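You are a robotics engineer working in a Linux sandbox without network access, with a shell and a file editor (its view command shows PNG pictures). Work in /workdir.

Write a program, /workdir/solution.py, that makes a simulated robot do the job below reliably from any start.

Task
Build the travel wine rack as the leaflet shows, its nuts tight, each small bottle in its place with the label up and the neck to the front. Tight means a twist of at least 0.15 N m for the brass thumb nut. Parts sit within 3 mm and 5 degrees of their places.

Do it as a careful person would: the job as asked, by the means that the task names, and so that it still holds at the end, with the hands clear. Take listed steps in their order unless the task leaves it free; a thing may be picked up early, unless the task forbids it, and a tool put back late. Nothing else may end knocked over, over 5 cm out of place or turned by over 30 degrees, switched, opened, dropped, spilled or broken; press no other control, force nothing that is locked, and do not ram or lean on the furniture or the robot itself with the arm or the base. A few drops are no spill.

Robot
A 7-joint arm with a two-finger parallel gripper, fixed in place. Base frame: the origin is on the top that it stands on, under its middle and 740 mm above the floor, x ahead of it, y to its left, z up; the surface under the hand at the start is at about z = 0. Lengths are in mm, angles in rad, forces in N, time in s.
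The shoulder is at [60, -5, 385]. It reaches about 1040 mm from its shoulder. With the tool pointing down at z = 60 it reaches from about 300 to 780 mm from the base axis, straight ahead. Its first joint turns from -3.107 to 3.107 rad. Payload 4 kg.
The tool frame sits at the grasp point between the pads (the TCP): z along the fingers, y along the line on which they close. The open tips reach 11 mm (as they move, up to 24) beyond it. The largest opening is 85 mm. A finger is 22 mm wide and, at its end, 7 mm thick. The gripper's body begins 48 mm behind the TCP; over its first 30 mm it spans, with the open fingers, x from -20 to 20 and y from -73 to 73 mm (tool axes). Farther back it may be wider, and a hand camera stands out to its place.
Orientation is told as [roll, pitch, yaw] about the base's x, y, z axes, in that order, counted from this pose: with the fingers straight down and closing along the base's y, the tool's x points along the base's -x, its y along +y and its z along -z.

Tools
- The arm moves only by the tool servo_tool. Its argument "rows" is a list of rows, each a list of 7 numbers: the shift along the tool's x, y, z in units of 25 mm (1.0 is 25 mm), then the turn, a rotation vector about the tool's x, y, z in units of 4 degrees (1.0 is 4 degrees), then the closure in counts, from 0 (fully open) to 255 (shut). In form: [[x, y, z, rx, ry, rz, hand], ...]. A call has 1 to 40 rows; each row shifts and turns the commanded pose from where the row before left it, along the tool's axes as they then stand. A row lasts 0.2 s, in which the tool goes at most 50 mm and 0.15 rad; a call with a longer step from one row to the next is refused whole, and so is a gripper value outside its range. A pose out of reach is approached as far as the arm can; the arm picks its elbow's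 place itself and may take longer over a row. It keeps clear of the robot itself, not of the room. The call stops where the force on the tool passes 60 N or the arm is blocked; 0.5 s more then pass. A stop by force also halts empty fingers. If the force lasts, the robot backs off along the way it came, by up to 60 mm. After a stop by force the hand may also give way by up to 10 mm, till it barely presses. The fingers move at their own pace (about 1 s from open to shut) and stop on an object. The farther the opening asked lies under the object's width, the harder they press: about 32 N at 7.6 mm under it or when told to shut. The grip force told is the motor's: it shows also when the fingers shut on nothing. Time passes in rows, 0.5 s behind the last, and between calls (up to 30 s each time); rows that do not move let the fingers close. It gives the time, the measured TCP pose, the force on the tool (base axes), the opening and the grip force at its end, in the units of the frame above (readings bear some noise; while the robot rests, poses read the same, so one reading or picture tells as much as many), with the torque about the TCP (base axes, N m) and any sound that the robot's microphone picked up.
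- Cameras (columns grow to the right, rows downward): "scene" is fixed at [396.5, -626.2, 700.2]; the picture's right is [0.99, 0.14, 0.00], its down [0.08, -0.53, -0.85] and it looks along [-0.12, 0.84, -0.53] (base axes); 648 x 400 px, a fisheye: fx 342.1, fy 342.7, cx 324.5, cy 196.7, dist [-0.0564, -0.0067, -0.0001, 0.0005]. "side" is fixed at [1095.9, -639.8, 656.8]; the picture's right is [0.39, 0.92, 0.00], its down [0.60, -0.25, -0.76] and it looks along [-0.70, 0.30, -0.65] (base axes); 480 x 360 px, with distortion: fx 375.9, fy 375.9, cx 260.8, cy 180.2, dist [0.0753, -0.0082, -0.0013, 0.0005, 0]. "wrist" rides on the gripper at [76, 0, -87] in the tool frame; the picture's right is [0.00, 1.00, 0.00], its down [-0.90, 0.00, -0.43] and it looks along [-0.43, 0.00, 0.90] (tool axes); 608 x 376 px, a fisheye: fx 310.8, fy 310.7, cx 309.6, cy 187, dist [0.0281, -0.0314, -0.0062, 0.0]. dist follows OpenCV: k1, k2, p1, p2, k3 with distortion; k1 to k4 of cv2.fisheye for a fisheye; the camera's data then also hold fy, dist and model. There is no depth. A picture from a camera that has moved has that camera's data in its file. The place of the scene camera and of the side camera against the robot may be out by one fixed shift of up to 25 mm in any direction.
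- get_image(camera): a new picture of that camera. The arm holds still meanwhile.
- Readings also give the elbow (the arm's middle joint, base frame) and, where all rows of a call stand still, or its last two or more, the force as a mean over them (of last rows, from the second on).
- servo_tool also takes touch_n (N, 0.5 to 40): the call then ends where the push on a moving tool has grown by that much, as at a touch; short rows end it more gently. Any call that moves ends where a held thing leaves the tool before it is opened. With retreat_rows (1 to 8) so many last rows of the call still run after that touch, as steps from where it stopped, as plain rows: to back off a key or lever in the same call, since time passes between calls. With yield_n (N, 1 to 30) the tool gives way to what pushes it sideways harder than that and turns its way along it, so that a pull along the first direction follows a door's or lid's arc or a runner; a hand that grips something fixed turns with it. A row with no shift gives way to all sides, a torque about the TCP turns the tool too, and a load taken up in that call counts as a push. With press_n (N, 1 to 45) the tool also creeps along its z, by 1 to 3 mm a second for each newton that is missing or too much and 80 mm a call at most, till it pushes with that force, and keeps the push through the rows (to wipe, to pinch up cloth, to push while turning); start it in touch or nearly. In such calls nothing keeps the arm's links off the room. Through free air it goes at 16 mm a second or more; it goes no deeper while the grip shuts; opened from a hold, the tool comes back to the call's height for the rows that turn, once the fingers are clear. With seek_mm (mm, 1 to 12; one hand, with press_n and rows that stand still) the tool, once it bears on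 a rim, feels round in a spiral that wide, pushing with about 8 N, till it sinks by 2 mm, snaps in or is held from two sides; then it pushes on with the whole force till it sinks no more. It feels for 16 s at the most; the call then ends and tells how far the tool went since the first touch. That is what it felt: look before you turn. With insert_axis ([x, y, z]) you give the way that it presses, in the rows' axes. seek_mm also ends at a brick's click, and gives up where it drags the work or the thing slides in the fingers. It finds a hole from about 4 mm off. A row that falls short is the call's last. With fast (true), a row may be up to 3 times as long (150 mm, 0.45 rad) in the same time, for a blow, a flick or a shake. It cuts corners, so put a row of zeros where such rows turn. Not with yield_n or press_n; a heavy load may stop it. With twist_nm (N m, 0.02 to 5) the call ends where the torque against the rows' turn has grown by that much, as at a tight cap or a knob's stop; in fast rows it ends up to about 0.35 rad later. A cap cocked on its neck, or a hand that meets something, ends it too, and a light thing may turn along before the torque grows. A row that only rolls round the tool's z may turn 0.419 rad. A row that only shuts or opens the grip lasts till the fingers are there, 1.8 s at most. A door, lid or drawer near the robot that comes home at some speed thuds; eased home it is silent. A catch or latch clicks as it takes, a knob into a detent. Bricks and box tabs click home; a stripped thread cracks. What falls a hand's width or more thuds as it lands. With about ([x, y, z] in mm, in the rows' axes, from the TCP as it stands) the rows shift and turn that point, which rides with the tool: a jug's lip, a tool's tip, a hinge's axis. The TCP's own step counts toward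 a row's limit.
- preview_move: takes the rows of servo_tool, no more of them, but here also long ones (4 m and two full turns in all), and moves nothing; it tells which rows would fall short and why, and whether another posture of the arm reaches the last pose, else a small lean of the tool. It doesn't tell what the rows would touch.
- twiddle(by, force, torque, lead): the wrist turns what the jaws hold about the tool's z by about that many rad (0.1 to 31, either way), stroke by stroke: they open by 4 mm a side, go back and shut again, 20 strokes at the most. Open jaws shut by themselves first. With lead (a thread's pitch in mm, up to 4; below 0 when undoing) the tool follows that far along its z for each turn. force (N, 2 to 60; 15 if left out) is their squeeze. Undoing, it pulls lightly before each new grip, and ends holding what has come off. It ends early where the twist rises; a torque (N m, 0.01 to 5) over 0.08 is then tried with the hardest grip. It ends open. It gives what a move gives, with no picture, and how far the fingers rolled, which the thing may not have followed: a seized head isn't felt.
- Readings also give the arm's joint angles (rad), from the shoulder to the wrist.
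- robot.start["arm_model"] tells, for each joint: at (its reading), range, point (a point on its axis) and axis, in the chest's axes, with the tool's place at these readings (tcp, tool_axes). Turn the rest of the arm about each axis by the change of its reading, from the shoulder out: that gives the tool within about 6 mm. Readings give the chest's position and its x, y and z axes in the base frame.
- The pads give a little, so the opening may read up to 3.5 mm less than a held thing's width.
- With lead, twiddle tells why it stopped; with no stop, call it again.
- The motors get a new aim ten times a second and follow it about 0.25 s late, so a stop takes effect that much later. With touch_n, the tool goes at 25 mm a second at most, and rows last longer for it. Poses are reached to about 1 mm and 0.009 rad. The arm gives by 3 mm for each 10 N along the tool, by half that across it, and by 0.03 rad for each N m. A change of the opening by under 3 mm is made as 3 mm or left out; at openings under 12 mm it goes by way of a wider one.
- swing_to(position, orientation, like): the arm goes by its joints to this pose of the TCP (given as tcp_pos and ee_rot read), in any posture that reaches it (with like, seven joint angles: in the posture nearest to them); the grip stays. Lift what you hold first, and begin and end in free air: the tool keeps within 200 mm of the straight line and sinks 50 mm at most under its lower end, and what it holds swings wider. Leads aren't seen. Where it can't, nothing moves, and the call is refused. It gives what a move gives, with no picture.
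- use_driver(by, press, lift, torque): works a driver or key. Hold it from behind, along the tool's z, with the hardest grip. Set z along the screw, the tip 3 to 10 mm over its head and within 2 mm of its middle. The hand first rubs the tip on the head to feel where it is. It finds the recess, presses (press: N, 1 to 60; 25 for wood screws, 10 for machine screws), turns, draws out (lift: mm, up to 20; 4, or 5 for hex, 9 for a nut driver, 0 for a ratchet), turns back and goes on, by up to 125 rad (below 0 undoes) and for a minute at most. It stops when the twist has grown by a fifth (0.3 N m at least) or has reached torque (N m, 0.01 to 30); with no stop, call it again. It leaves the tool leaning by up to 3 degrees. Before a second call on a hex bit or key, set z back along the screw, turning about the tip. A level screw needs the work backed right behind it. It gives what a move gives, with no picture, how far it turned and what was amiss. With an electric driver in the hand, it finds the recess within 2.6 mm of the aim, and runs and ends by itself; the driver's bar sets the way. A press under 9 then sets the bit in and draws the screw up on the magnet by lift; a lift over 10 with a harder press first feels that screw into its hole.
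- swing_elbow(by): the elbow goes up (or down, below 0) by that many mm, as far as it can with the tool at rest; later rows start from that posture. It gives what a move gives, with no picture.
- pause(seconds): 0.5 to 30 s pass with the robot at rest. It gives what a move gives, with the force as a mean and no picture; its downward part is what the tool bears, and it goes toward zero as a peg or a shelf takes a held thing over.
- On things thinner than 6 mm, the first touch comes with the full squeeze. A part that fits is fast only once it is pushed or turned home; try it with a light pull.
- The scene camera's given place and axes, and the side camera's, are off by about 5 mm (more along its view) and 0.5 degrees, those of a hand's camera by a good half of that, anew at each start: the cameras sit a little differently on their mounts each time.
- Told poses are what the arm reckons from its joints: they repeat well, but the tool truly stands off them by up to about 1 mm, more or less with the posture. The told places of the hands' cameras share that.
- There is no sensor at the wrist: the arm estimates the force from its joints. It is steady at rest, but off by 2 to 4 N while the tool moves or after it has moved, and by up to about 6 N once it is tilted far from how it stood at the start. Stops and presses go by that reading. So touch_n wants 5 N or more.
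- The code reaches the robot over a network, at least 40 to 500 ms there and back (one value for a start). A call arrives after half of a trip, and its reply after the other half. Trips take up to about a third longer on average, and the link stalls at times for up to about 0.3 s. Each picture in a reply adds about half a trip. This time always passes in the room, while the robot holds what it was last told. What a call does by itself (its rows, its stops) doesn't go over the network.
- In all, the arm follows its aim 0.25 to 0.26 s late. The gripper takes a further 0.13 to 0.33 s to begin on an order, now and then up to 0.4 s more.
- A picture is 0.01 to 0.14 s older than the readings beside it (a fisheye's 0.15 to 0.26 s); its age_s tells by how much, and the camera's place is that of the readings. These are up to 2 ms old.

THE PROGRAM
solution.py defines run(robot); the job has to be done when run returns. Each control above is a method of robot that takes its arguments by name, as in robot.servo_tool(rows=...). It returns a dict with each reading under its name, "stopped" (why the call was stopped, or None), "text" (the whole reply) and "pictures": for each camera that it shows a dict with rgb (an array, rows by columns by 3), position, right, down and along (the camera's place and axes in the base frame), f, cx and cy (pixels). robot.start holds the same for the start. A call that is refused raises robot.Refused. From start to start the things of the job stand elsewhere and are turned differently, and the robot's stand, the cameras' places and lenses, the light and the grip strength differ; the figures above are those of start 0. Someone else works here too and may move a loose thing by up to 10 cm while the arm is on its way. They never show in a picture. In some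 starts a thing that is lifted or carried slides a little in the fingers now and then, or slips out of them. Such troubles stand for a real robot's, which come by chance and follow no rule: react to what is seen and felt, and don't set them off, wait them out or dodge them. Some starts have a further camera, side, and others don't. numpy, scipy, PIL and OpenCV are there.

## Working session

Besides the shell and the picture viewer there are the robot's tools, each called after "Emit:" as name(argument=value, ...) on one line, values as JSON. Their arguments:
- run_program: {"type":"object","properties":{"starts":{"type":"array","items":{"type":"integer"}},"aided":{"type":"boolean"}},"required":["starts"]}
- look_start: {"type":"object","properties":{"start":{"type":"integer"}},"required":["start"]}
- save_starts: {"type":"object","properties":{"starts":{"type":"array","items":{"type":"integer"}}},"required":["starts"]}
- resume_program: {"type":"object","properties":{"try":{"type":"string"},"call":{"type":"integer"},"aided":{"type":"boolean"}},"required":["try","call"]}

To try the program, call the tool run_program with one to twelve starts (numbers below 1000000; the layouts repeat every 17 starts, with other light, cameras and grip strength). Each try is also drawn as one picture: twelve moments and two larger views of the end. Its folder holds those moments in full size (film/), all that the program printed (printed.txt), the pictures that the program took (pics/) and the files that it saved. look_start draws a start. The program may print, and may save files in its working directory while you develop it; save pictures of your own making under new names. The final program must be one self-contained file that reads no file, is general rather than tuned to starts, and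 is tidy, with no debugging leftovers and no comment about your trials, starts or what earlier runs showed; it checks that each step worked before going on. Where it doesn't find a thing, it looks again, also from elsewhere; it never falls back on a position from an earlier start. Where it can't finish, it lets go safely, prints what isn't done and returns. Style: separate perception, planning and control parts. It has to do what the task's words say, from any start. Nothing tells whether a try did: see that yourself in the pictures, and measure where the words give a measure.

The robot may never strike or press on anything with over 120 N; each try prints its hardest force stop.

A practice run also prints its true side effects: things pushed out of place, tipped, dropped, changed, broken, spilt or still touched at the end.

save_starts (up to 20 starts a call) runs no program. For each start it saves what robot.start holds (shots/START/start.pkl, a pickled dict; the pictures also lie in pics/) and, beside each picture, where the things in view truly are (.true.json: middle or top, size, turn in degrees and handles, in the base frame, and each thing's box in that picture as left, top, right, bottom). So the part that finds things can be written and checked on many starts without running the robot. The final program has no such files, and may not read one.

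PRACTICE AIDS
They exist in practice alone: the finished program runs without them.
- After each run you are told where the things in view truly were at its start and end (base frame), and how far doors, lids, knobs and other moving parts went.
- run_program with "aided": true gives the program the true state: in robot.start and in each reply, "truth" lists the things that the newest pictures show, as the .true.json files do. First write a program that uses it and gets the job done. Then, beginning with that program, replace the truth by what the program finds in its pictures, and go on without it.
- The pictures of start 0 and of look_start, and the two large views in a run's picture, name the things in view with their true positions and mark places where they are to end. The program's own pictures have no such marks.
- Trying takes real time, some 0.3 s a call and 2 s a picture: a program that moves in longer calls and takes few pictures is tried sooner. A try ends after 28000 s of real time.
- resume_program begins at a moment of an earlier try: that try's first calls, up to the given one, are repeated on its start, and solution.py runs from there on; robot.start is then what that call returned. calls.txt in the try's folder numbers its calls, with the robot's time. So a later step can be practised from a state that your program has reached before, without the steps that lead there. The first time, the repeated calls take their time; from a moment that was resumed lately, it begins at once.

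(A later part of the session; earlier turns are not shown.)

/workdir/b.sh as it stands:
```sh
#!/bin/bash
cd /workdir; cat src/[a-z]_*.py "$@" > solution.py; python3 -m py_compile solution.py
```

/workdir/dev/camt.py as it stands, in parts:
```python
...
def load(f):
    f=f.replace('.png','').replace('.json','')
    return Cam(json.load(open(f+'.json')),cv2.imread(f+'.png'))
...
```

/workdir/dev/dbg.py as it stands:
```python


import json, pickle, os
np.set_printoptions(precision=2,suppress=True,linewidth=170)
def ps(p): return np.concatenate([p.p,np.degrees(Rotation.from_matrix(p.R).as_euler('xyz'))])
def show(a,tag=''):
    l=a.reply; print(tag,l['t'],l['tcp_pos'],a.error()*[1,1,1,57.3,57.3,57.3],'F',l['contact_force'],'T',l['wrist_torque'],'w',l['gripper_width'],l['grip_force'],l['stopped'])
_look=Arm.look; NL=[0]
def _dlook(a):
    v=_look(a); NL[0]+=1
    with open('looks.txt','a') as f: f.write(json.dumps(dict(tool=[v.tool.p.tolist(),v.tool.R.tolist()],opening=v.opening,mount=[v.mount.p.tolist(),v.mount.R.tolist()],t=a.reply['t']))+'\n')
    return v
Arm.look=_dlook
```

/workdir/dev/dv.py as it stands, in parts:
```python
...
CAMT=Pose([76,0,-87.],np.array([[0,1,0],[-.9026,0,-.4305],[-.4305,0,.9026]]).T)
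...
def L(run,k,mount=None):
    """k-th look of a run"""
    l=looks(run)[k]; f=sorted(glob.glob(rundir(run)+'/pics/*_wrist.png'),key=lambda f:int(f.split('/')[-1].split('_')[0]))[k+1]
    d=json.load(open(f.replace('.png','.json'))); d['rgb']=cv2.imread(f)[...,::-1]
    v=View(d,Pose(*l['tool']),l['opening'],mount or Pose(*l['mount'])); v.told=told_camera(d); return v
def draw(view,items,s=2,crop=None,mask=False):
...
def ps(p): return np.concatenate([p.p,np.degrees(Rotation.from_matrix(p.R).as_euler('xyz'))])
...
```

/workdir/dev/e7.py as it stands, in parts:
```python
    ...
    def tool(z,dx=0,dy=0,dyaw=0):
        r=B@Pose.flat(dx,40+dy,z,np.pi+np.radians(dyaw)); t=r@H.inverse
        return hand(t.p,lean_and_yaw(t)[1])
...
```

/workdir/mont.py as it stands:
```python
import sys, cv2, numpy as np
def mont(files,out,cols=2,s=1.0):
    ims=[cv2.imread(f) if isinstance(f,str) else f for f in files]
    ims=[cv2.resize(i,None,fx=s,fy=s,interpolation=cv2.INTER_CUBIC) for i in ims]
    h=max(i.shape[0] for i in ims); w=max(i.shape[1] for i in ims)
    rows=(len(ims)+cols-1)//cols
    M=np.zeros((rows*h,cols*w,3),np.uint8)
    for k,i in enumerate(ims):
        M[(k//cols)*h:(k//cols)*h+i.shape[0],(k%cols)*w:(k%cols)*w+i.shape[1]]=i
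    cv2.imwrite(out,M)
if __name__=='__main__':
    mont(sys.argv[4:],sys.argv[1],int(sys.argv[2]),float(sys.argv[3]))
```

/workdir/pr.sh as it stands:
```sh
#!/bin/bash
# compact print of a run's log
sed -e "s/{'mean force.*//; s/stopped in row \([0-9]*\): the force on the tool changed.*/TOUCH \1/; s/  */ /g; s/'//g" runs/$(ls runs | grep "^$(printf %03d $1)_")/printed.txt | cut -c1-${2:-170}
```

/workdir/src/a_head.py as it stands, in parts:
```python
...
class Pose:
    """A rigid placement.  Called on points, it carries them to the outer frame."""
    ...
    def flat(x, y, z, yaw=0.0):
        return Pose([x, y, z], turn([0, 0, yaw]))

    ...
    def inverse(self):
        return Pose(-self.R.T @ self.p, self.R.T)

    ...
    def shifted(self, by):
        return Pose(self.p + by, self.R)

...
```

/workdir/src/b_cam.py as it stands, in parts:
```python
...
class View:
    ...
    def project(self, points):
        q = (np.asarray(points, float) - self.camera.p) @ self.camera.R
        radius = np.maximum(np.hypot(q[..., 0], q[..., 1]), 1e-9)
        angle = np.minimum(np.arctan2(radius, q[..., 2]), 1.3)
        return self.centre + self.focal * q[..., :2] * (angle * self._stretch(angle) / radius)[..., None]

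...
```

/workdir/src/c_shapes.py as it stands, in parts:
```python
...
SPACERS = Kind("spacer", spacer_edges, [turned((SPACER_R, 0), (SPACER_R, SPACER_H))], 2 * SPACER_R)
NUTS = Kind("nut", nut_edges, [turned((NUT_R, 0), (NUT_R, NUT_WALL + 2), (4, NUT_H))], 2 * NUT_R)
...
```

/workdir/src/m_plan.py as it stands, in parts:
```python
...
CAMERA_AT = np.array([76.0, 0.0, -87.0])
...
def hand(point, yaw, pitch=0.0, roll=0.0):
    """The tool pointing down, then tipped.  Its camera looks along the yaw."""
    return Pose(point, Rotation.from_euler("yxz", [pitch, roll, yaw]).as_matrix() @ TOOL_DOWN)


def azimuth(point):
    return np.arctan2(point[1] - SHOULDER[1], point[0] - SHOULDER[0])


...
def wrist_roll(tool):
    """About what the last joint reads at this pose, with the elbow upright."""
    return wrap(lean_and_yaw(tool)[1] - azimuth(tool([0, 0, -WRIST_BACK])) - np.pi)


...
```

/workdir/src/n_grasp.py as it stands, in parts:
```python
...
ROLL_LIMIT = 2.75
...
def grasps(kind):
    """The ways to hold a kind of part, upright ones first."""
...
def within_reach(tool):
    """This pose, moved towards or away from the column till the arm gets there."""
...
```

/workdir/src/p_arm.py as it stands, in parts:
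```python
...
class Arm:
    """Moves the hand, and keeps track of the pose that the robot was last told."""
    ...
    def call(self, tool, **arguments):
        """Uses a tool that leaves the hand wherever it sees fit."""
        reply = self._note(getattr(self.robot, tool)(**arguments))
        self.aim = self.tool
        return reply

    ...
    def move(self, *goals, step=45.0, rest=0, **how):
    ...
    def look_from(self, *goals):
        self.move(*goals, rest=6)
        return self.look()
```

```bash
cd /workdir; ./pr.sh 11 140 | grep -v "^\(t:\|tcp_pos\|ee_rot\|contact\|mean\|wrist\|grip[p_]\|joint\|elbow\|chest\|down\|lift\|open\|grip\)" | sed -e 's/ F \[/ F[/; s/T \[.*\] w/w/' | awk 'NR<=14 || NR>52' | head -130
```

```text
 6 cal [ 0.5 -0.89 0.01 0.01 0.04 0.06] q0.91 [0.04 0.03 0.3 ] {slab: 0.9, rod: 0.9, tip: 0.7}
 6 cal [-0.01 -0. 0.02 0. 0.01 0. ] q0.91 [0.04 0.03 0.3 ] {slab: 0.9, rod: 0.9, tip: 0.7}
mount [-0.7 -3.07 -2.65 -6.69 1.92 2.23] [ 359.05 -259.56 0.02 0.01 0.05 -151.01]
== take rail lean 0.0 J7 -1.5085616719578894
 7 far [ 0.76 -0.19 0.37 -0. -0. -0.18] q1.00 [0.25 0.06 0.43] {lip: 1.0, top: 1.0, end: 1.0, hole: 1.0}
 8 near [ 0.11 -0.07 0.31 0. -0. -0.08] q0.99 [0.21 0.05 0.26] {lip: 1.0, top: 1.0, end: 1.0, hole: 1.0}
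 9 at [-0.26 0.13 -0.04 0. 0. 0.05] q0.92 [0.17 0.05 0.22] {lip: 0.8, top: 0.9}
 off [-0.34 0.46 0.39 0.17 0.11 -0. ]
 10 hand [ 0.53 -0.2 -0.37 -0. -0.32 0.13] q0.82 [0.47 0.09 0.43] {lip: 0.5, top: 0.9}
 effort 0.027958347081065676 J7 1.2536749295325924
 11 hand [ 0.14 -0.18 0. -0. -0.4 0.16] q0.88 [0.16 0.09 0.21] {lip: 0.7, top: 0.9}
 11 base [ 0.66 0.38 0. -0. -0.01 -0.05] q1.00 [0.28 0.09 0.36] {slab: 1.0, rod: 1.0}
over 5 79.1 [377.5, -295.2, 166.5] [-0. 0.03 0.02 -0.14 0.17 0.01] F[1.1, -0.3, -2.0] w 15.9 32.0 None
probe 80.4 [376.9, -295.1, 155.5] [-0.61 0.13 0.02 -0.14 0.17 0.01] F[1.6, 0.0, -1.4] w 15.9 31.8 None
== take blue bottle lean 2.0 J7 -0.033343135859319695
 27 far [-0.55 0.77 -0.01 0. -0. -0.17] q0.88 [0.15 0.15 0.38] {cap: 0.9, heel: 0.1, label0: 1.0, collar: 1.0, body: 0.8, label1: 1.0}
 28 near [ 0.1 -0.01 0.84 -0. -0. 0.09] q0.88 [0.11 0.08 0.2 ] {cap: 1.0, heel: 0.5, label0: 1.0, collar: 1.0, body: 0.8, label1: 0.9}
 29 at [ 0.46 -0.05 0.53 0. -0. -0.08] q0.90 [0.07 0.08 0.13] {cap: 0.6, label0: 1.0, collar: 1.0, body: 0.8, label1: 1.0}
 off [ 0.31 -0.23 -0.41 -0.12 -0.11 -0.03]
 30 hand [ 0.06 0.15 -0.03 0. -0.09 -0.02] q0.94 [0.09 0.07 0.13] {cap: 1.0, label0: 1.0, collar: 1.0, body: 0.7, label1: 1.0}
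 effort 0.052279044265897315 J7 2.747850364618106
 31 hand [ 0.07 0.06 -0.04 -0. -0.02 0.01] q0.95 [0.09 0.07 0.13] {cap: 1.0, label0: 0.9, collar: 1.0, body: 0.8, label1: 1.0}
 31 base [-0.55 -0.05 0. 0.02 0.01 0.01] q0.88 [0.13 0.09 0.19] {slab: 0.9, rod: 0.9, tip: 0.7}
seat 229.0 [351.6, -245.5, 66.9] [0. 0. 0. 0. 0. 0.] F[0.5, -0.5, -2.6] w 49.1 31.5 TOUCH 5
 z 60.13826506915905 58.50000000000001
 32 base [-0.5 0.06 -0.24 -0.02 0.02 -0.01] q0.84 [0.12 0.1 0.23] {slab: 0.8, rod: 0.8, tip: 0.9}
 32 check [-0.81 0.64 0.14 -0. -0.03 0.19] q0.87 [0.17 0.13 0.36] {cap: 1.0, heel: 0.0, label0: 0.8, collar: 1.0, body: 0.8, label1: 1.0}
== take spacer lean 4.0 J7 0.11397467618580537
 33 far [-0.08 -0.04 -0.01 0. 0. -0. ] q0.97 [0.4 0.17 0.69] {top: 1.0, foot: 1.0, bore: 0.7, flank: 1.0}
 34 near [0.24 0.31 0.07 0. 0. 0. ] q0.96 [0.47 0.09 0.67] {top: 1.0, foot: 1.0, bore: 0.6, flank: 1.0}
 35 at [-0.14 0.06 0.22 0. 0. 0. ] q0.94 [0.55 0.07 0.58] {top: 0.9, foot: 1.0, bore: 0.4, flank: 1.0}
 off [ 0.14 -0.05 0.26 -0.11 -0.1 0.01]
 36 hand [-0.21 0.08 0.05 0. 0.13 0. ] q0.84 [0.42 0.16 0.45] {top: 1.0, foot: 1.0, bore: 0.5, flank: 0.8}
 effort 0.00765768879053977 J7 0.6211563773635325
 37 hand [-0.73 0.05 0.56 -0.01 0.12 0. ] q0.89 [0.42 0.18 0.45] {top: 1.0, foot: 1.0, bore: 0.5, flank: 1.0}
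 37 base [ 0.76 -0.2 -0.11 -0.01 0.01 0.03] q0.90 [0.19 0.2 0.38] {slab: 1.0, rod: 0.8, tip: 0.9}
over 2 263.8 [442.6, -167.3, 190.9] [-0.24 -0.06 0.08 -0.03 -0.04 -0.02] F[0.6, 0.0, -1.0] w 14.0 32.2 None
probe 265.1 [442.5, -167.5, 179.8] [-0.35 -0.26 -0.02 0.03 -0.02 -0.02] F[1.1, -0.8, -0.2] w 14.0 32.1 None
 z 128.64559047174498
 38 hand [-0.03 0.07 -0.36 -0.01 0.32 -0. ] q0.87 [0.45 0.15 0.45] {top: 1.0, foot: 0.9, bore: 0.5, flank: 1.0}
slide 271.0 [444.0, -167.4, 101.3] [ 0.17 -0.41 -0.43 0.08 -0.22 -0.02] F[1.8, -0.8, -0.5] w 14.0 32.2 None
seat 272.6 [443.9, -167.4, 98.2] [0. 0. 0. 0. 0. 0.] F[1.5, -1.1, -0.6] w 14.0 32.2 TOUCH 4
 z 46.128114218211394 46.000000000000014
 39 base [-0.01 0.32 0.06 -0.01 -0.01 0.02] q0.91 [0.21 0.16 0.38] {slab: 1.0, rod: 0.8, tip: 1.0}
 39 check [ 0.02 0.2 -1.02 -0. 0. -0. ] q0.87 [0.3 0.16 1.25] {top: 0.9, foot: 1.0, bore: 0.4, flank: 0.9}
== take spacer lean 0.0 J7 -0.06782501962159326
 40 far [ 0.06 -0.72 -0.01 0. 0. 0. ] q0.99 [0.35 0.18 0.7 ] {top: 1.0, foot: 1.0, bore: 1.0, flank: 1.0}
 41 near [-0.13 0.34 0.05 0. 0. 0. ] q0.98 [0.41 0.09 0.67] {top: 1.0, foot: 1.0, bore: 0.9, flank: 1.0}
 42 at [0.22 0.21 0.16 0. 0. 0. ] q0.89 [0.5 0.07 0.59] {top: 1.0, foot: 1.0, bore: 0.5, flank: 0.9}
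 off [ 0.08 0.34 0.4 -0. 0.11 -0.08]
 43 hand [-1.51 -0.13 1.97 0.02 -0. 0. ] q0.86 [0.38 0.16 0.45] {top: 1.0, foot: 1.0, bore: 0.4, flank: 1.0}
 effort 0.00788492757892598 J7 0.4977057810322978
 44 hand [-1.23 0.09 1.39 0.02 -0.05 -0. ] q0.81 [0.39 0.2 0.46] {top: 1.0, foot: 1.0, bore: 0.5, flank: 0.6}
 44 base [ 0.38 0.36 0.05 0.01 -0. 0.04] q0.91 [0.21 0.16 0.43] {slab: 1.0, rod: 0.8, tip: 1.0}
over 5 321.4 [480.4, -237.8, 190.2] [ 0.15 -0.17 0.19 -0.02 -0.1 0.02] F[1.0, 0.2, -2.1] w 14.0 32.1 None
probe 322.8 [480.2, -238.0, 179.1] [-0.07 -0.37 0.09 -0.02 -0.1 0.02] F[-0.1, -0.9, -0.6] w 14.0 31.6 None
 z 128.8970222906869
 45 hand [-2.25 -0.42 2.36 0. -0.06 -0. ] q0.81 [0.43 0.18 0.46] {top: 1.0, foot: 0.9, bore: 0.4, flank: 1.0}
slide 328.6 [480.9, -238.2, 100.4] [ 1.56 -0.1 1.37 -0.12 -0.26 0.13] F[4.3, -0.4, 1.6] w 14.0 32.1 None
seat 330.0 [480.8, -237.9, 98.2] [0. 0. 0. 0. 0. 0.] F[4.5, -0.4, 1.1] w 14.0 31.9 TOUCH 4
 z 48.98242233975581 46.000000000000014
 46 base [ 0.27 -0.39 0.03 0.01 -0.01 -0.07] q0.93 [0.2 0.16 0.41] {slab: 1.0, rod: 0.8, tip: 1.0}
 46 check [ 0.01 0.11 0.77 -0. -0. -0. ] q0.88 [0.29 0.16 1.35] {top: 1.0, foot: 1.0, bore: 0.3, flank: 0.9}
== take spacer lean 0.0 J7 0.11599421197324888
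 47 far [-0.39 -0.59 -0. 0. -0. 0. ] q0.99 [0.34 0.17 0.7 ] {top: 1.0, foot: 1.0, bore: 0.9, flank: 1.0}
 48 near [ 0.25 0.15 0.03 -0. -0. -0. ] q0.95 [0.4 0.09 0.67] {top: 1.0, foot: 1.0, bore: 0.5, flank: 1.0}
 49 at [ 0.27 0.04 0.13 -0. 0. -0. ] q0.96 [0.49 0.07 0.59] {top: 1.0, foot: 1.0, bore: 0.4, flank: 1.0}
 off [-0.1 0.23 0.66 0.17 0.11 -0.01]
 50 hand [-1.47 -0.11 1.48 -0. 0.06 -0. ] q0.82 [0.38 0.15 0.46] {top: 0.7, foot: 1.0, bore: 0.5, flank: 1.0}
 effort 0.007866418552935977 J7 0.2139273801717234
 51 hand [-1.41 -0.15 1.53 -0.01 0.18 -0. ] q0.90 [0.4 0.16 0.46] {top: 1.0, foot: 1.0, bore: 0.5, flank: 1.0}
 51 base [-0.14 -0.69 0.02 -0.01 0. 0.03] q0.82 [0.16 0.15 0.42] {slab: 0.8, rod: 0.9, tip: 0.9}
over 2 368.0 [234.8, -280.9, 189.3] [ 0.19 -0.18 -0.04 -0.04 0.02 -0.08] F[1.0, -1.9, 0.5] w 14.0 31.6 None
probe 369.3 [234.9, -280.7, 178.3] [ 0.27 0.02 -0.04 -0.04 0.02 -0.08] F[0.3, 1.1, 0.6] w 14.0 31.8 None
 z 128.4897230500119
 52 hand [-0.9 -0.11 0.56 -0.01 0.34 -0. ] q0.81 [0.42 0.17 0.46] {top: 0.7, foot: 0.9, bore: 0.5, flank: 1.0}
slide 375.2 [235.1, -280.8, 99.9] [-0.11 0.36 -0.41 -0.16 -0.09 -0.08] F[0.9, 0.7, -1.1] w 14.0 31.6 None
seat 376.6 [235.7, -281.2, 97.6] [0. 0. 0. 0. 0. 0.] F[0.3, 0.7, -0.6] w 14.0 32.1 TOUCH 4
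 z 46.81912057694449 45.999999999999986
 53 base [-0.24 -0.15 0.01 -0. -0.01 0. ] q0.76 [0.17 0.16 0.41] {slab: 0.7, rod: 0.9, tip: 0.7}
 53 check [ 0. -0.12 0.69 0. 0. 0. ] q0.85 [0.29 0.17 1.3 ] {top: 1.0, foot: 0.8, bore: 0.6, flank: 0.8}
== take spacer lean 0.0 J7 -0.06388815413044924
 54 far [-0.25 -0.97 -0.01 -0. -0. -0. ] q0.97 [0.35 0.17 0.7 ] {top: 1.0, foot: 1.0, bore: 0.8, flank: 1.0}
 55 near [ 0.28 0.17 0.05 0. 0. -0. ] q0.95 [0.4 0.09 0.67] {top: 1.0, foot: 1.0, bore: 0.5, flank: 1.0}
 56 at [-0.1 0.29 0.21 -0. 0. -0. ] q0.93 [0.5 0.07 0.6 ] {top: 0.9, foot: 1.0, bore: 0.5, flank: 1.0}
 off [-0.14 0.28 0.44 -0.11 0. -0. ]
 57 hand [-1.03 0. 1.02 0. 0.12 -0. ] q0.91 [0.39 0.18 0.46] {top: 1.0, foot: 1.0, bore: 0.5, flank: 1.0}
 effort 0.00786642951708039 J7 0.21784786068935746
 58 hand [-1.11 -0.38 1. -0.01 0.15 -0. ] q0.87 [0.4 0.19 0.46] {top: 1.0, foot: 1.0, bore: 0.4, flank: 1.0}
 58 base [-0.09 1.31 -0.18 0.01 0.01 0.06] q0.71 [0.14 0.16 0.37] {slab: 0.8, rod: 0.6, tip: 0.8}
over 3 409.9 [274.6, -351.5, 190.0] [ 0.14 0.19 0.03 0.03 0.16 -0.08] F[0.1, 1.1, -0.5] w 14.0 32.0 None
probe 411.3 [274.8, -351.9, 179.3] [ 0.33 -0.21 0.33 0.03 0.16 -0.08] F[-0.5, 1.5, -0.8] w 14.0 32.0 None
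 z 128.73271064312715
 59 hand [-1.04 -0.16 0.99 -0.02 0.18 -0. ] q0.89 [0.4 0.2 0.46] {top: 1.0, foot: 1.0, bore: 0.5, flank: 1.0}
slide 417.1 [274.1, -351.7, 100.4] [-0.71 -0.1 0.43 0.02 0.14 -0.08] F[0.6, 0.4, 0.2] w 14.0 31.5 None
seat 418.7 [274.0, -351.8, 98.0] [0. 0. 0. 0. 0. 0.] F[0.4, 0.1, 1.1] w 14.0 32.0 TOUCH 4
 z 47.430012038158765 45.99999999999996
 60 base [ 0.32 0.34 -0.23 0. 0.01 -0.02] q0.70 [0.18 0.18 0.38] {slab: 0.9, rod: 0.4, tip: 0.8}
 60 check [ 0.01 0. 4.42 0. -0. 0. ] q0.92 [0.29 0.16 1.25] {top: 1.0, foot: 0.9, bore: 0.8, flank: 0.9}
== take rail lean 6.000000000000001 J7 0.6092676471336489
 61 far [ 0.61 0.33 0.48 -0. 0. 0.2 ] q1.00 [0.16 0.06 0.37] {end: 1.0, top: 1.0, lip: 1.0, hole: 1.0}
 62 near [ 0.18 0.01 0.4 -0. 0. -0.01] q0.98 [0.13 0.04 0.24] {hole: 1.0, top: 1.0, lip: 0.9}
 63 at [-0.02 0.02 0.08 -0. -0. 0.01] q0.98 [0.09 0.04 0.19] {lip: 1.0, top: 1.0}
 off [-0.21 0.05 -0.07 -0. 0.07 -0.12]
 64 hand [-0.05 -0.22 -0.1 -0.01 -0.04 0.15] q0.99 [0.12 0.09 0.18] {lip: 1.0, top: 1.0}
 effort 0.0011068930438924772 J7 1.3331897995551483
 65 hand [-0.05 -0.25 -0.27 -0.02 0.18 0.19] q0.87 [0.13 0.09 0.24] {lip: 0.6, top: 1.0}
 65 base [ 0.14 -1.05 0.01 -0. -0.01 -0.15] q1.00 [0.26 0.12 0.47] {slab: 1.0, rod: 1.0}
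over 5 462.3 [375.5, -295.9, 167.1] [ 0.14 -0.02 -0.42 -0.19 -0.09 -0.03] F[1.1, -0.8, -1.7] w 15.9 31.2 None
probe 463.7 [375.6, -295.7, 155.9] [ 0.23 0.18 -0.62 -0.09 -0.04 -0.01] F[1.0, -0.3, -0.3] w 15.9 31.4 None
 z 127.70099166203889
 66 hand [-0.06 -0.26 -0.32 -0.01 0.13 0.26] q0.84 [0.14 0.1 0.24] {lip: 0.7, top: 0.9}
slide 467.6 [375.6, -295.3, 128.6] [ 0.17 0.55 -0.97 -0.12 0.03 0.06] F[0.8, -0.2, -1.5] w 15.9 32.3 None
seat 469.0 [375.4, -295.5, 126.7] [0. 0. 0. 0. 0. 0.] F[-0.1, -1.0, 0.3] w 15.9 31.7 TOUCH 4
 z 98.44935233719836 97.99999999999997
 67 base [ 0.11 -0.02 -0.02 -0. -0. -0.02] q0.97 [0.29 0.12 0.43] {slab: 1.0, rod: 1.0, tip: 0.7}
 67 check [ 0.03 0.47 1.27 -0. 0.1 0. ] q0.93 [0.17 0.06 0.51] {end: 1.0, top: 0.9, lip: 0.9, hole: 1.0}
== take rail lean 12.000000000000002 J7 0.6983041210043286
 68 far [ 0.64 0.16 0.53 -0. 0. 0.25] q1.00 [0.15 0.06 0.38] {end: 1.0, top: 1.0, lip: 1.0, hole: 1.0}
 69 near [ 0.19 0.07 0.64 0. 0. -0.01] q0.97 [0.11 0.04 0.32] {lip: 0.8, top: 1.0}
 70 at [-0.07 -0.02 0.08 0. -0. 0.05] q0.92 [0.1 0.04 0.21] {lip: 0.6, top: 1.0}
 off [-0.15 0.15 -0.65 0.11 0.09 0.1 ]
 71 hand [-0.02 -0.32 -0.09 -0.01 -0.01 0.06] q0.95 [0.13 0.09 0.24] {lip: 0.8, top: 1.0}
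 effort 0.0012460737597676443 J7 1.3716919034249093
 72 hand [ 0.02 -0.34 -0.14 -0.01 -0.04 0.08] q0.96 [0.11 0.1 0.23] {lip: 0.9, top: 1.0}
 72 base [ 0.11 -0.04 0.01 0. -0. 0.08] q0.96 [0.29 0.51 0.47] {slab: 0.9, rod: 1.0, tip: 1.0}
over 5 511.8 [334.1, -226.9, 168.9] [-0.14 0.16 0.26 -0.29 -0.01 -0.03] F[1.4, -0.6, -1.8] w 15.9 31.5 None
probe 513.1 [333.9, -227.4, 157.9] [-0.35 -0.33 0.26 -0.29 -0.01 -0.03] F[1.1, -0.8, -1.0] w 15.9 31.2 None
 z 128.5021739769354
 73 hand [-0. -0.33 -0.19 -0.01 -0.04 0.09] q0.97 [0.12 0.11 0.24] {lip: 0.9, top: 1.0}
```

View /workdir/runs/011_start0/film.png

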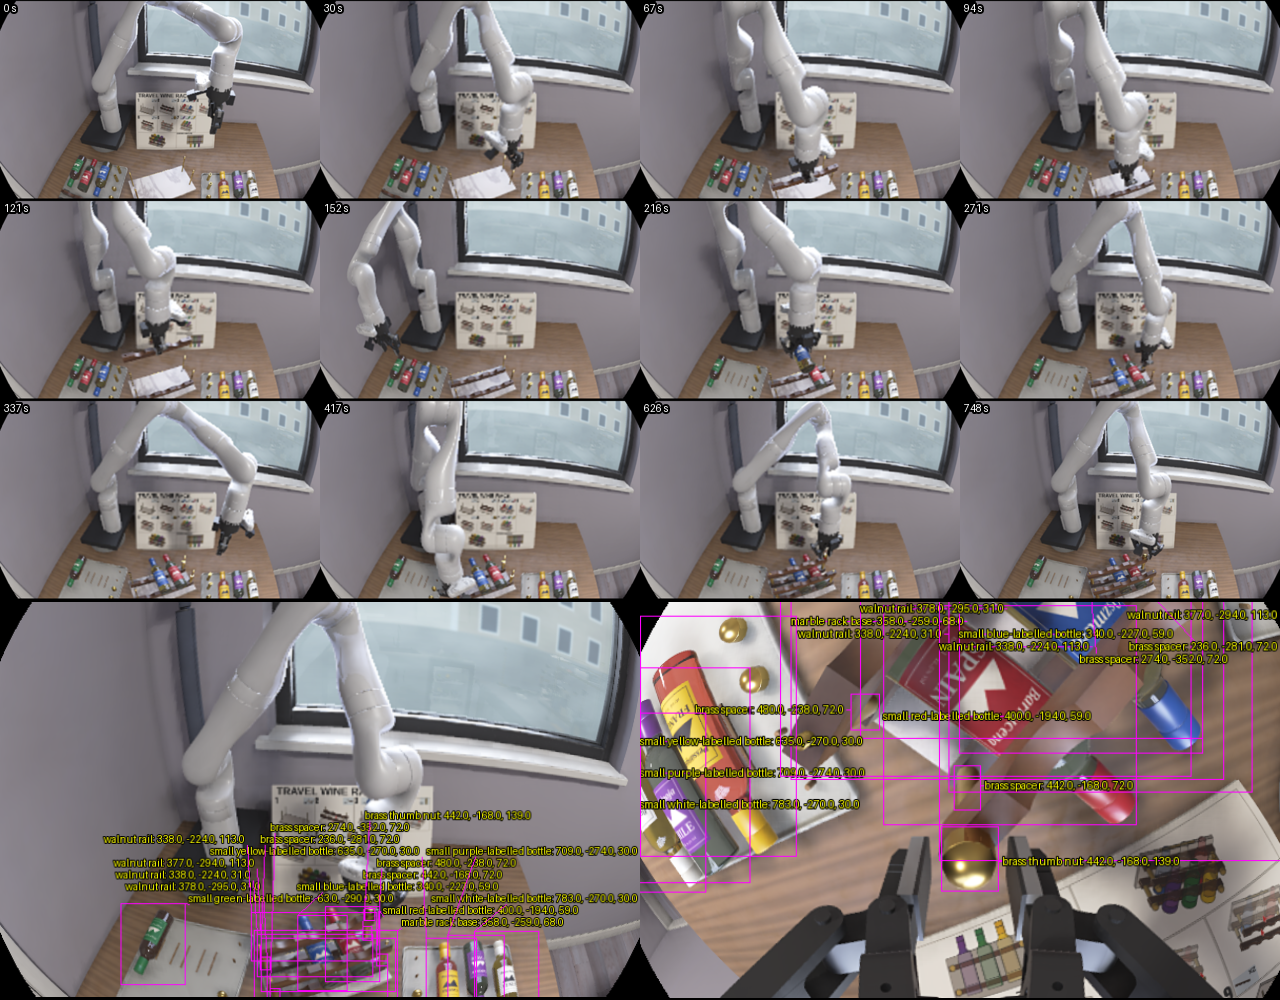

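```bash
cd /workdir; ./pr.sh 11 150 | grep -A16 "take nut" | cut -c1-150; cat > dev/t2.py <<'E'
exec(open('/workdir/dev/dv.py').read())
ims=[]
for k in (42,43,44,45,77,78,79,80):
    v=L(11,k); kind=SPACERS if k<60 else NUTS
    g=grasps(kind)[0]; P=v.tool@g.tool.inverse
    im=draw(v,[(kind.outline,P)],4)
    c=(v.project(P([0,0,26 if k<60 else 5]))*4).astype(int)
    ims.append(im[c[1]-300:c[1]+220,c[0]-220:c[0]+220])
mont(ims,'v/a.png',4,1)
for k in (0,2,4,7,11,40,44,61,65): v=L(11,k); print(k,ps(CAMT.inverse@v.tool.inverse@v.told))
E
python3 dev/t2.py
```

```text
== take nut lean 0.0 J7 -1.8541042911703507
 75 far [ 0.4 -0.01 -0.02 -0. -0. 0. ] q0.96 [0.31 0.2 0.7 ] {dome: 1.0, foot: 0.9, flank: 1.0}
 76 near [-0.31 -0.04 -0.03 0. -0. -0. ] q1.00 [0.38 0.12 0.68] {dome: 1.0, foot: 1.0, flank: 1.0}
down 538.7 [152.2, -316.7, 31.6] [ 0.11 -0.64 -0.05 -0.11 0.23 0.11] F [0.6, -0.6, -0.6] T [0.24, 0.16, 0.35] w 30.5 0.1 None
 77 at [ 0.06 0.1 -0.09 -0. -0. 0. ] q0.87 [0.51 0.12 0.65] {dome: 1.0, foot: 0.9, flank: 0.6}
 off [ 0.35 0.43 0.06 0.17 -0.23 -0.12]
grip 543.7 [151.9, -316.4, 31.5] [-0.19 -0.34 -0.15 -0.17 0.23 0.11] F [1.0, -0.2, -1.4] T [0.18, 0.35, 0.03] w 21.9 31.7 None
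lift 545.7 [151.9, -315.8, 71.6] [-0.19 0.26 -0.05 -0.17 0.23 0.11] F [0.1, -1.1, -1.5] T [0.21, 0.12, 0.11] w 21.9 31.8 None
 78 hand [ 0.78 -0.32 -1. -0. -0. -0. ] q1.00 [0.31 0.2 0.38] {dome: 1.0, foot: 1.0}
 effort 0.00824979709868148 J7 0.9230709511851023
 79 hand [ 0.8 -0.28 -1.01 -0. -0. 0. ] q1.00 [0.32 0.2 0.38] {dome: 1.0, foot: 1.0}
 79 base [-0.46 -0.14 0.02 -0.01 -0.01 0.07] q0.91 [0.27 0.36 0.45] {slab: 1.0, rod: 0.6, tip: 0.8}
over 2 560.8 [443.7, -167.2, 166.6] [ 0.19 -0.1 -0.49 -0.13 0.18 -0.03] F [1.6, 0.3, -1.2] T [0.09, 0.34, 0.0] w 21.9 31.7 None
probe 562.2 [443.6, -167.1, 160.4] [0. 0. 0. 0. 0. 0.] F [1.8, -0.3, 1.2] T [0.04, 0.32, 0.16] w 20.8 32.1 TOUCH 4
 z 132.76678480287399
t: 626.4
tcp_pos: [442.8, -167.9, 157.1]
0 [-0.43  0.51  0.13  0.04  0.08 -0.17]
2 [-0.14 -1.   -0.43 -0.01  0.12 -0.15]
4 [ 0.58  0.09 -0.1  -0.02  0.06 -0.16]
7 [-0.62  0.54  0.17 -0.02  0.04 -0.21]
11 [ 0.77 -0.67 -0.37  0.02  0.06 -0.11]
40 [-0.78 -0.6  -0.29  0.07  0.11 -0.19]
44 [ 0.65 -1.45 -0.41 -0.02  0.04 -0.14]
61 [ 0.27 -1.21 -0.27  0.05  0.09 -0.21]
65 [ 1.27 -0.48 -0.36 -0.02  0.06 -0.18]
```

View /workdir/v/a.png

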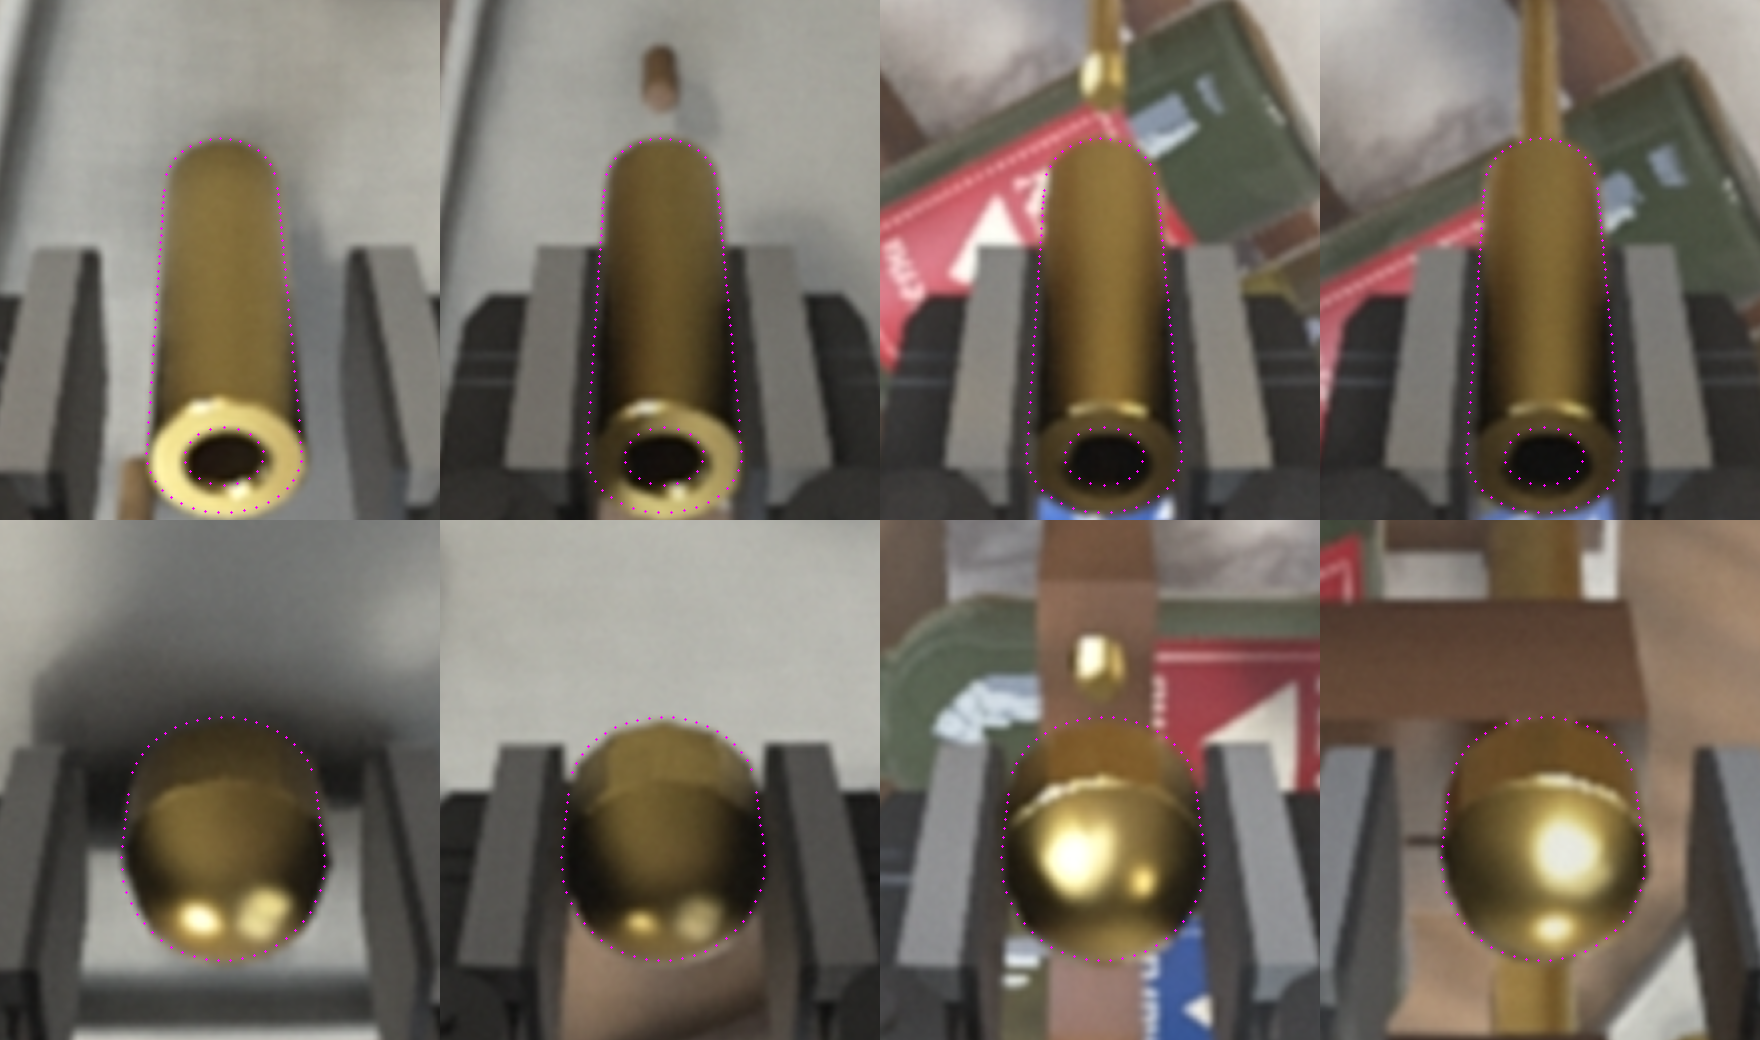

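```bash
cd /workdir; cat >> src/n_grasp.py <<'E'


def round_of_looks(place, height, rolls=(-2.35, -0.8, 0.8, 2.35)):
    """Upright poses over a place that differ by a roll of the last joint."""
    over = within_reach(hand([place[0], place[1], height], 0)).p
    return [hand(over, azimuth(over) + np.pi + roll) for roll in rolls]


def viewpoint(eye, target):
    """An upright pose with the camera at the eye, looking at the target as nearly as it can."""
    wanted = np.arctan2(target[1] - eye[1], target[0] - eye[0])
    for swerve in sorted(np.arange(-1.2, 1.3, 0.1), key=abs):
        tool = hand([0, 0, 0], wanted + swerve)
        tool = within_reach(tool.shifted(eye - tool(CAMERA_AT)))
        if abs(wrist_roll(tool)) < ROLL_LIMIT:
            break
    return tool
E
cat > dev/e9.py <<'E'
import glob
def run(robot):
    a=Arm(robot)
    s=int(os.getcwd().split('start')[-1])%17 if 'start' in os.getcwd() else None
    th={}
    for f in glob.glob(f'/workdir/shots/{s}/pics/*.true.json'):
        for t in json.load(open(f))['things']: th[(t['name'],tuple(t['centre']))]=t
    T=list(th.values()); b=[t for t in T if 'base' in t['name']][0]; B=Pose.flat(*b['centre'][:2],0,np.radians(b['yaw']))
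    def rnd(place,z,rolls=(-2.35,-.8,.8,2.35),zz=0):
        P=round_of_looks(place,z,rolls)
        if abs(a.joints[6]-rolls[-1])<abs(a.joints[6]-rolls[0]): P=P[::-1]
        h=max(z,a.aim.p[2],zz); up=lambda t: within_reach(Pose([*t.p[:2],h],t.R))
        a.move(up(a.aim),up(P[0]))
        for p in P: a.look_from(p)
    rnd(a.tool.p,max(a.tool.p[2],330))
    rnd(B.p,330)
    a.call('swing_elbow',by=300)
    rnd(B.p,185,(-2.4,-1.2,0,1.2,2.4))
    for sg in (-1,1):
        t=viewpoint(B([0,sg*190,290]),B.p); a.move(a.aim.shifted([0,0,max(0,203-a.aim.p[2])])); a.look_from(t)
    for names in (('red','blue'),('yellow','purple')):
        c=np.mean([t['centre'] for t in T if any(n in t['name'] for n in names)],0)
        r=min([t for t in T if 'rail' in t['name']],key=lambda t:np.linalg.norm(c-t['centre']))
        rnd(.6*c+.4*np.array(r['centre']),250)
E
./b.sh dev/dbg.py dev/e9.py
```

```text
(no output)
```

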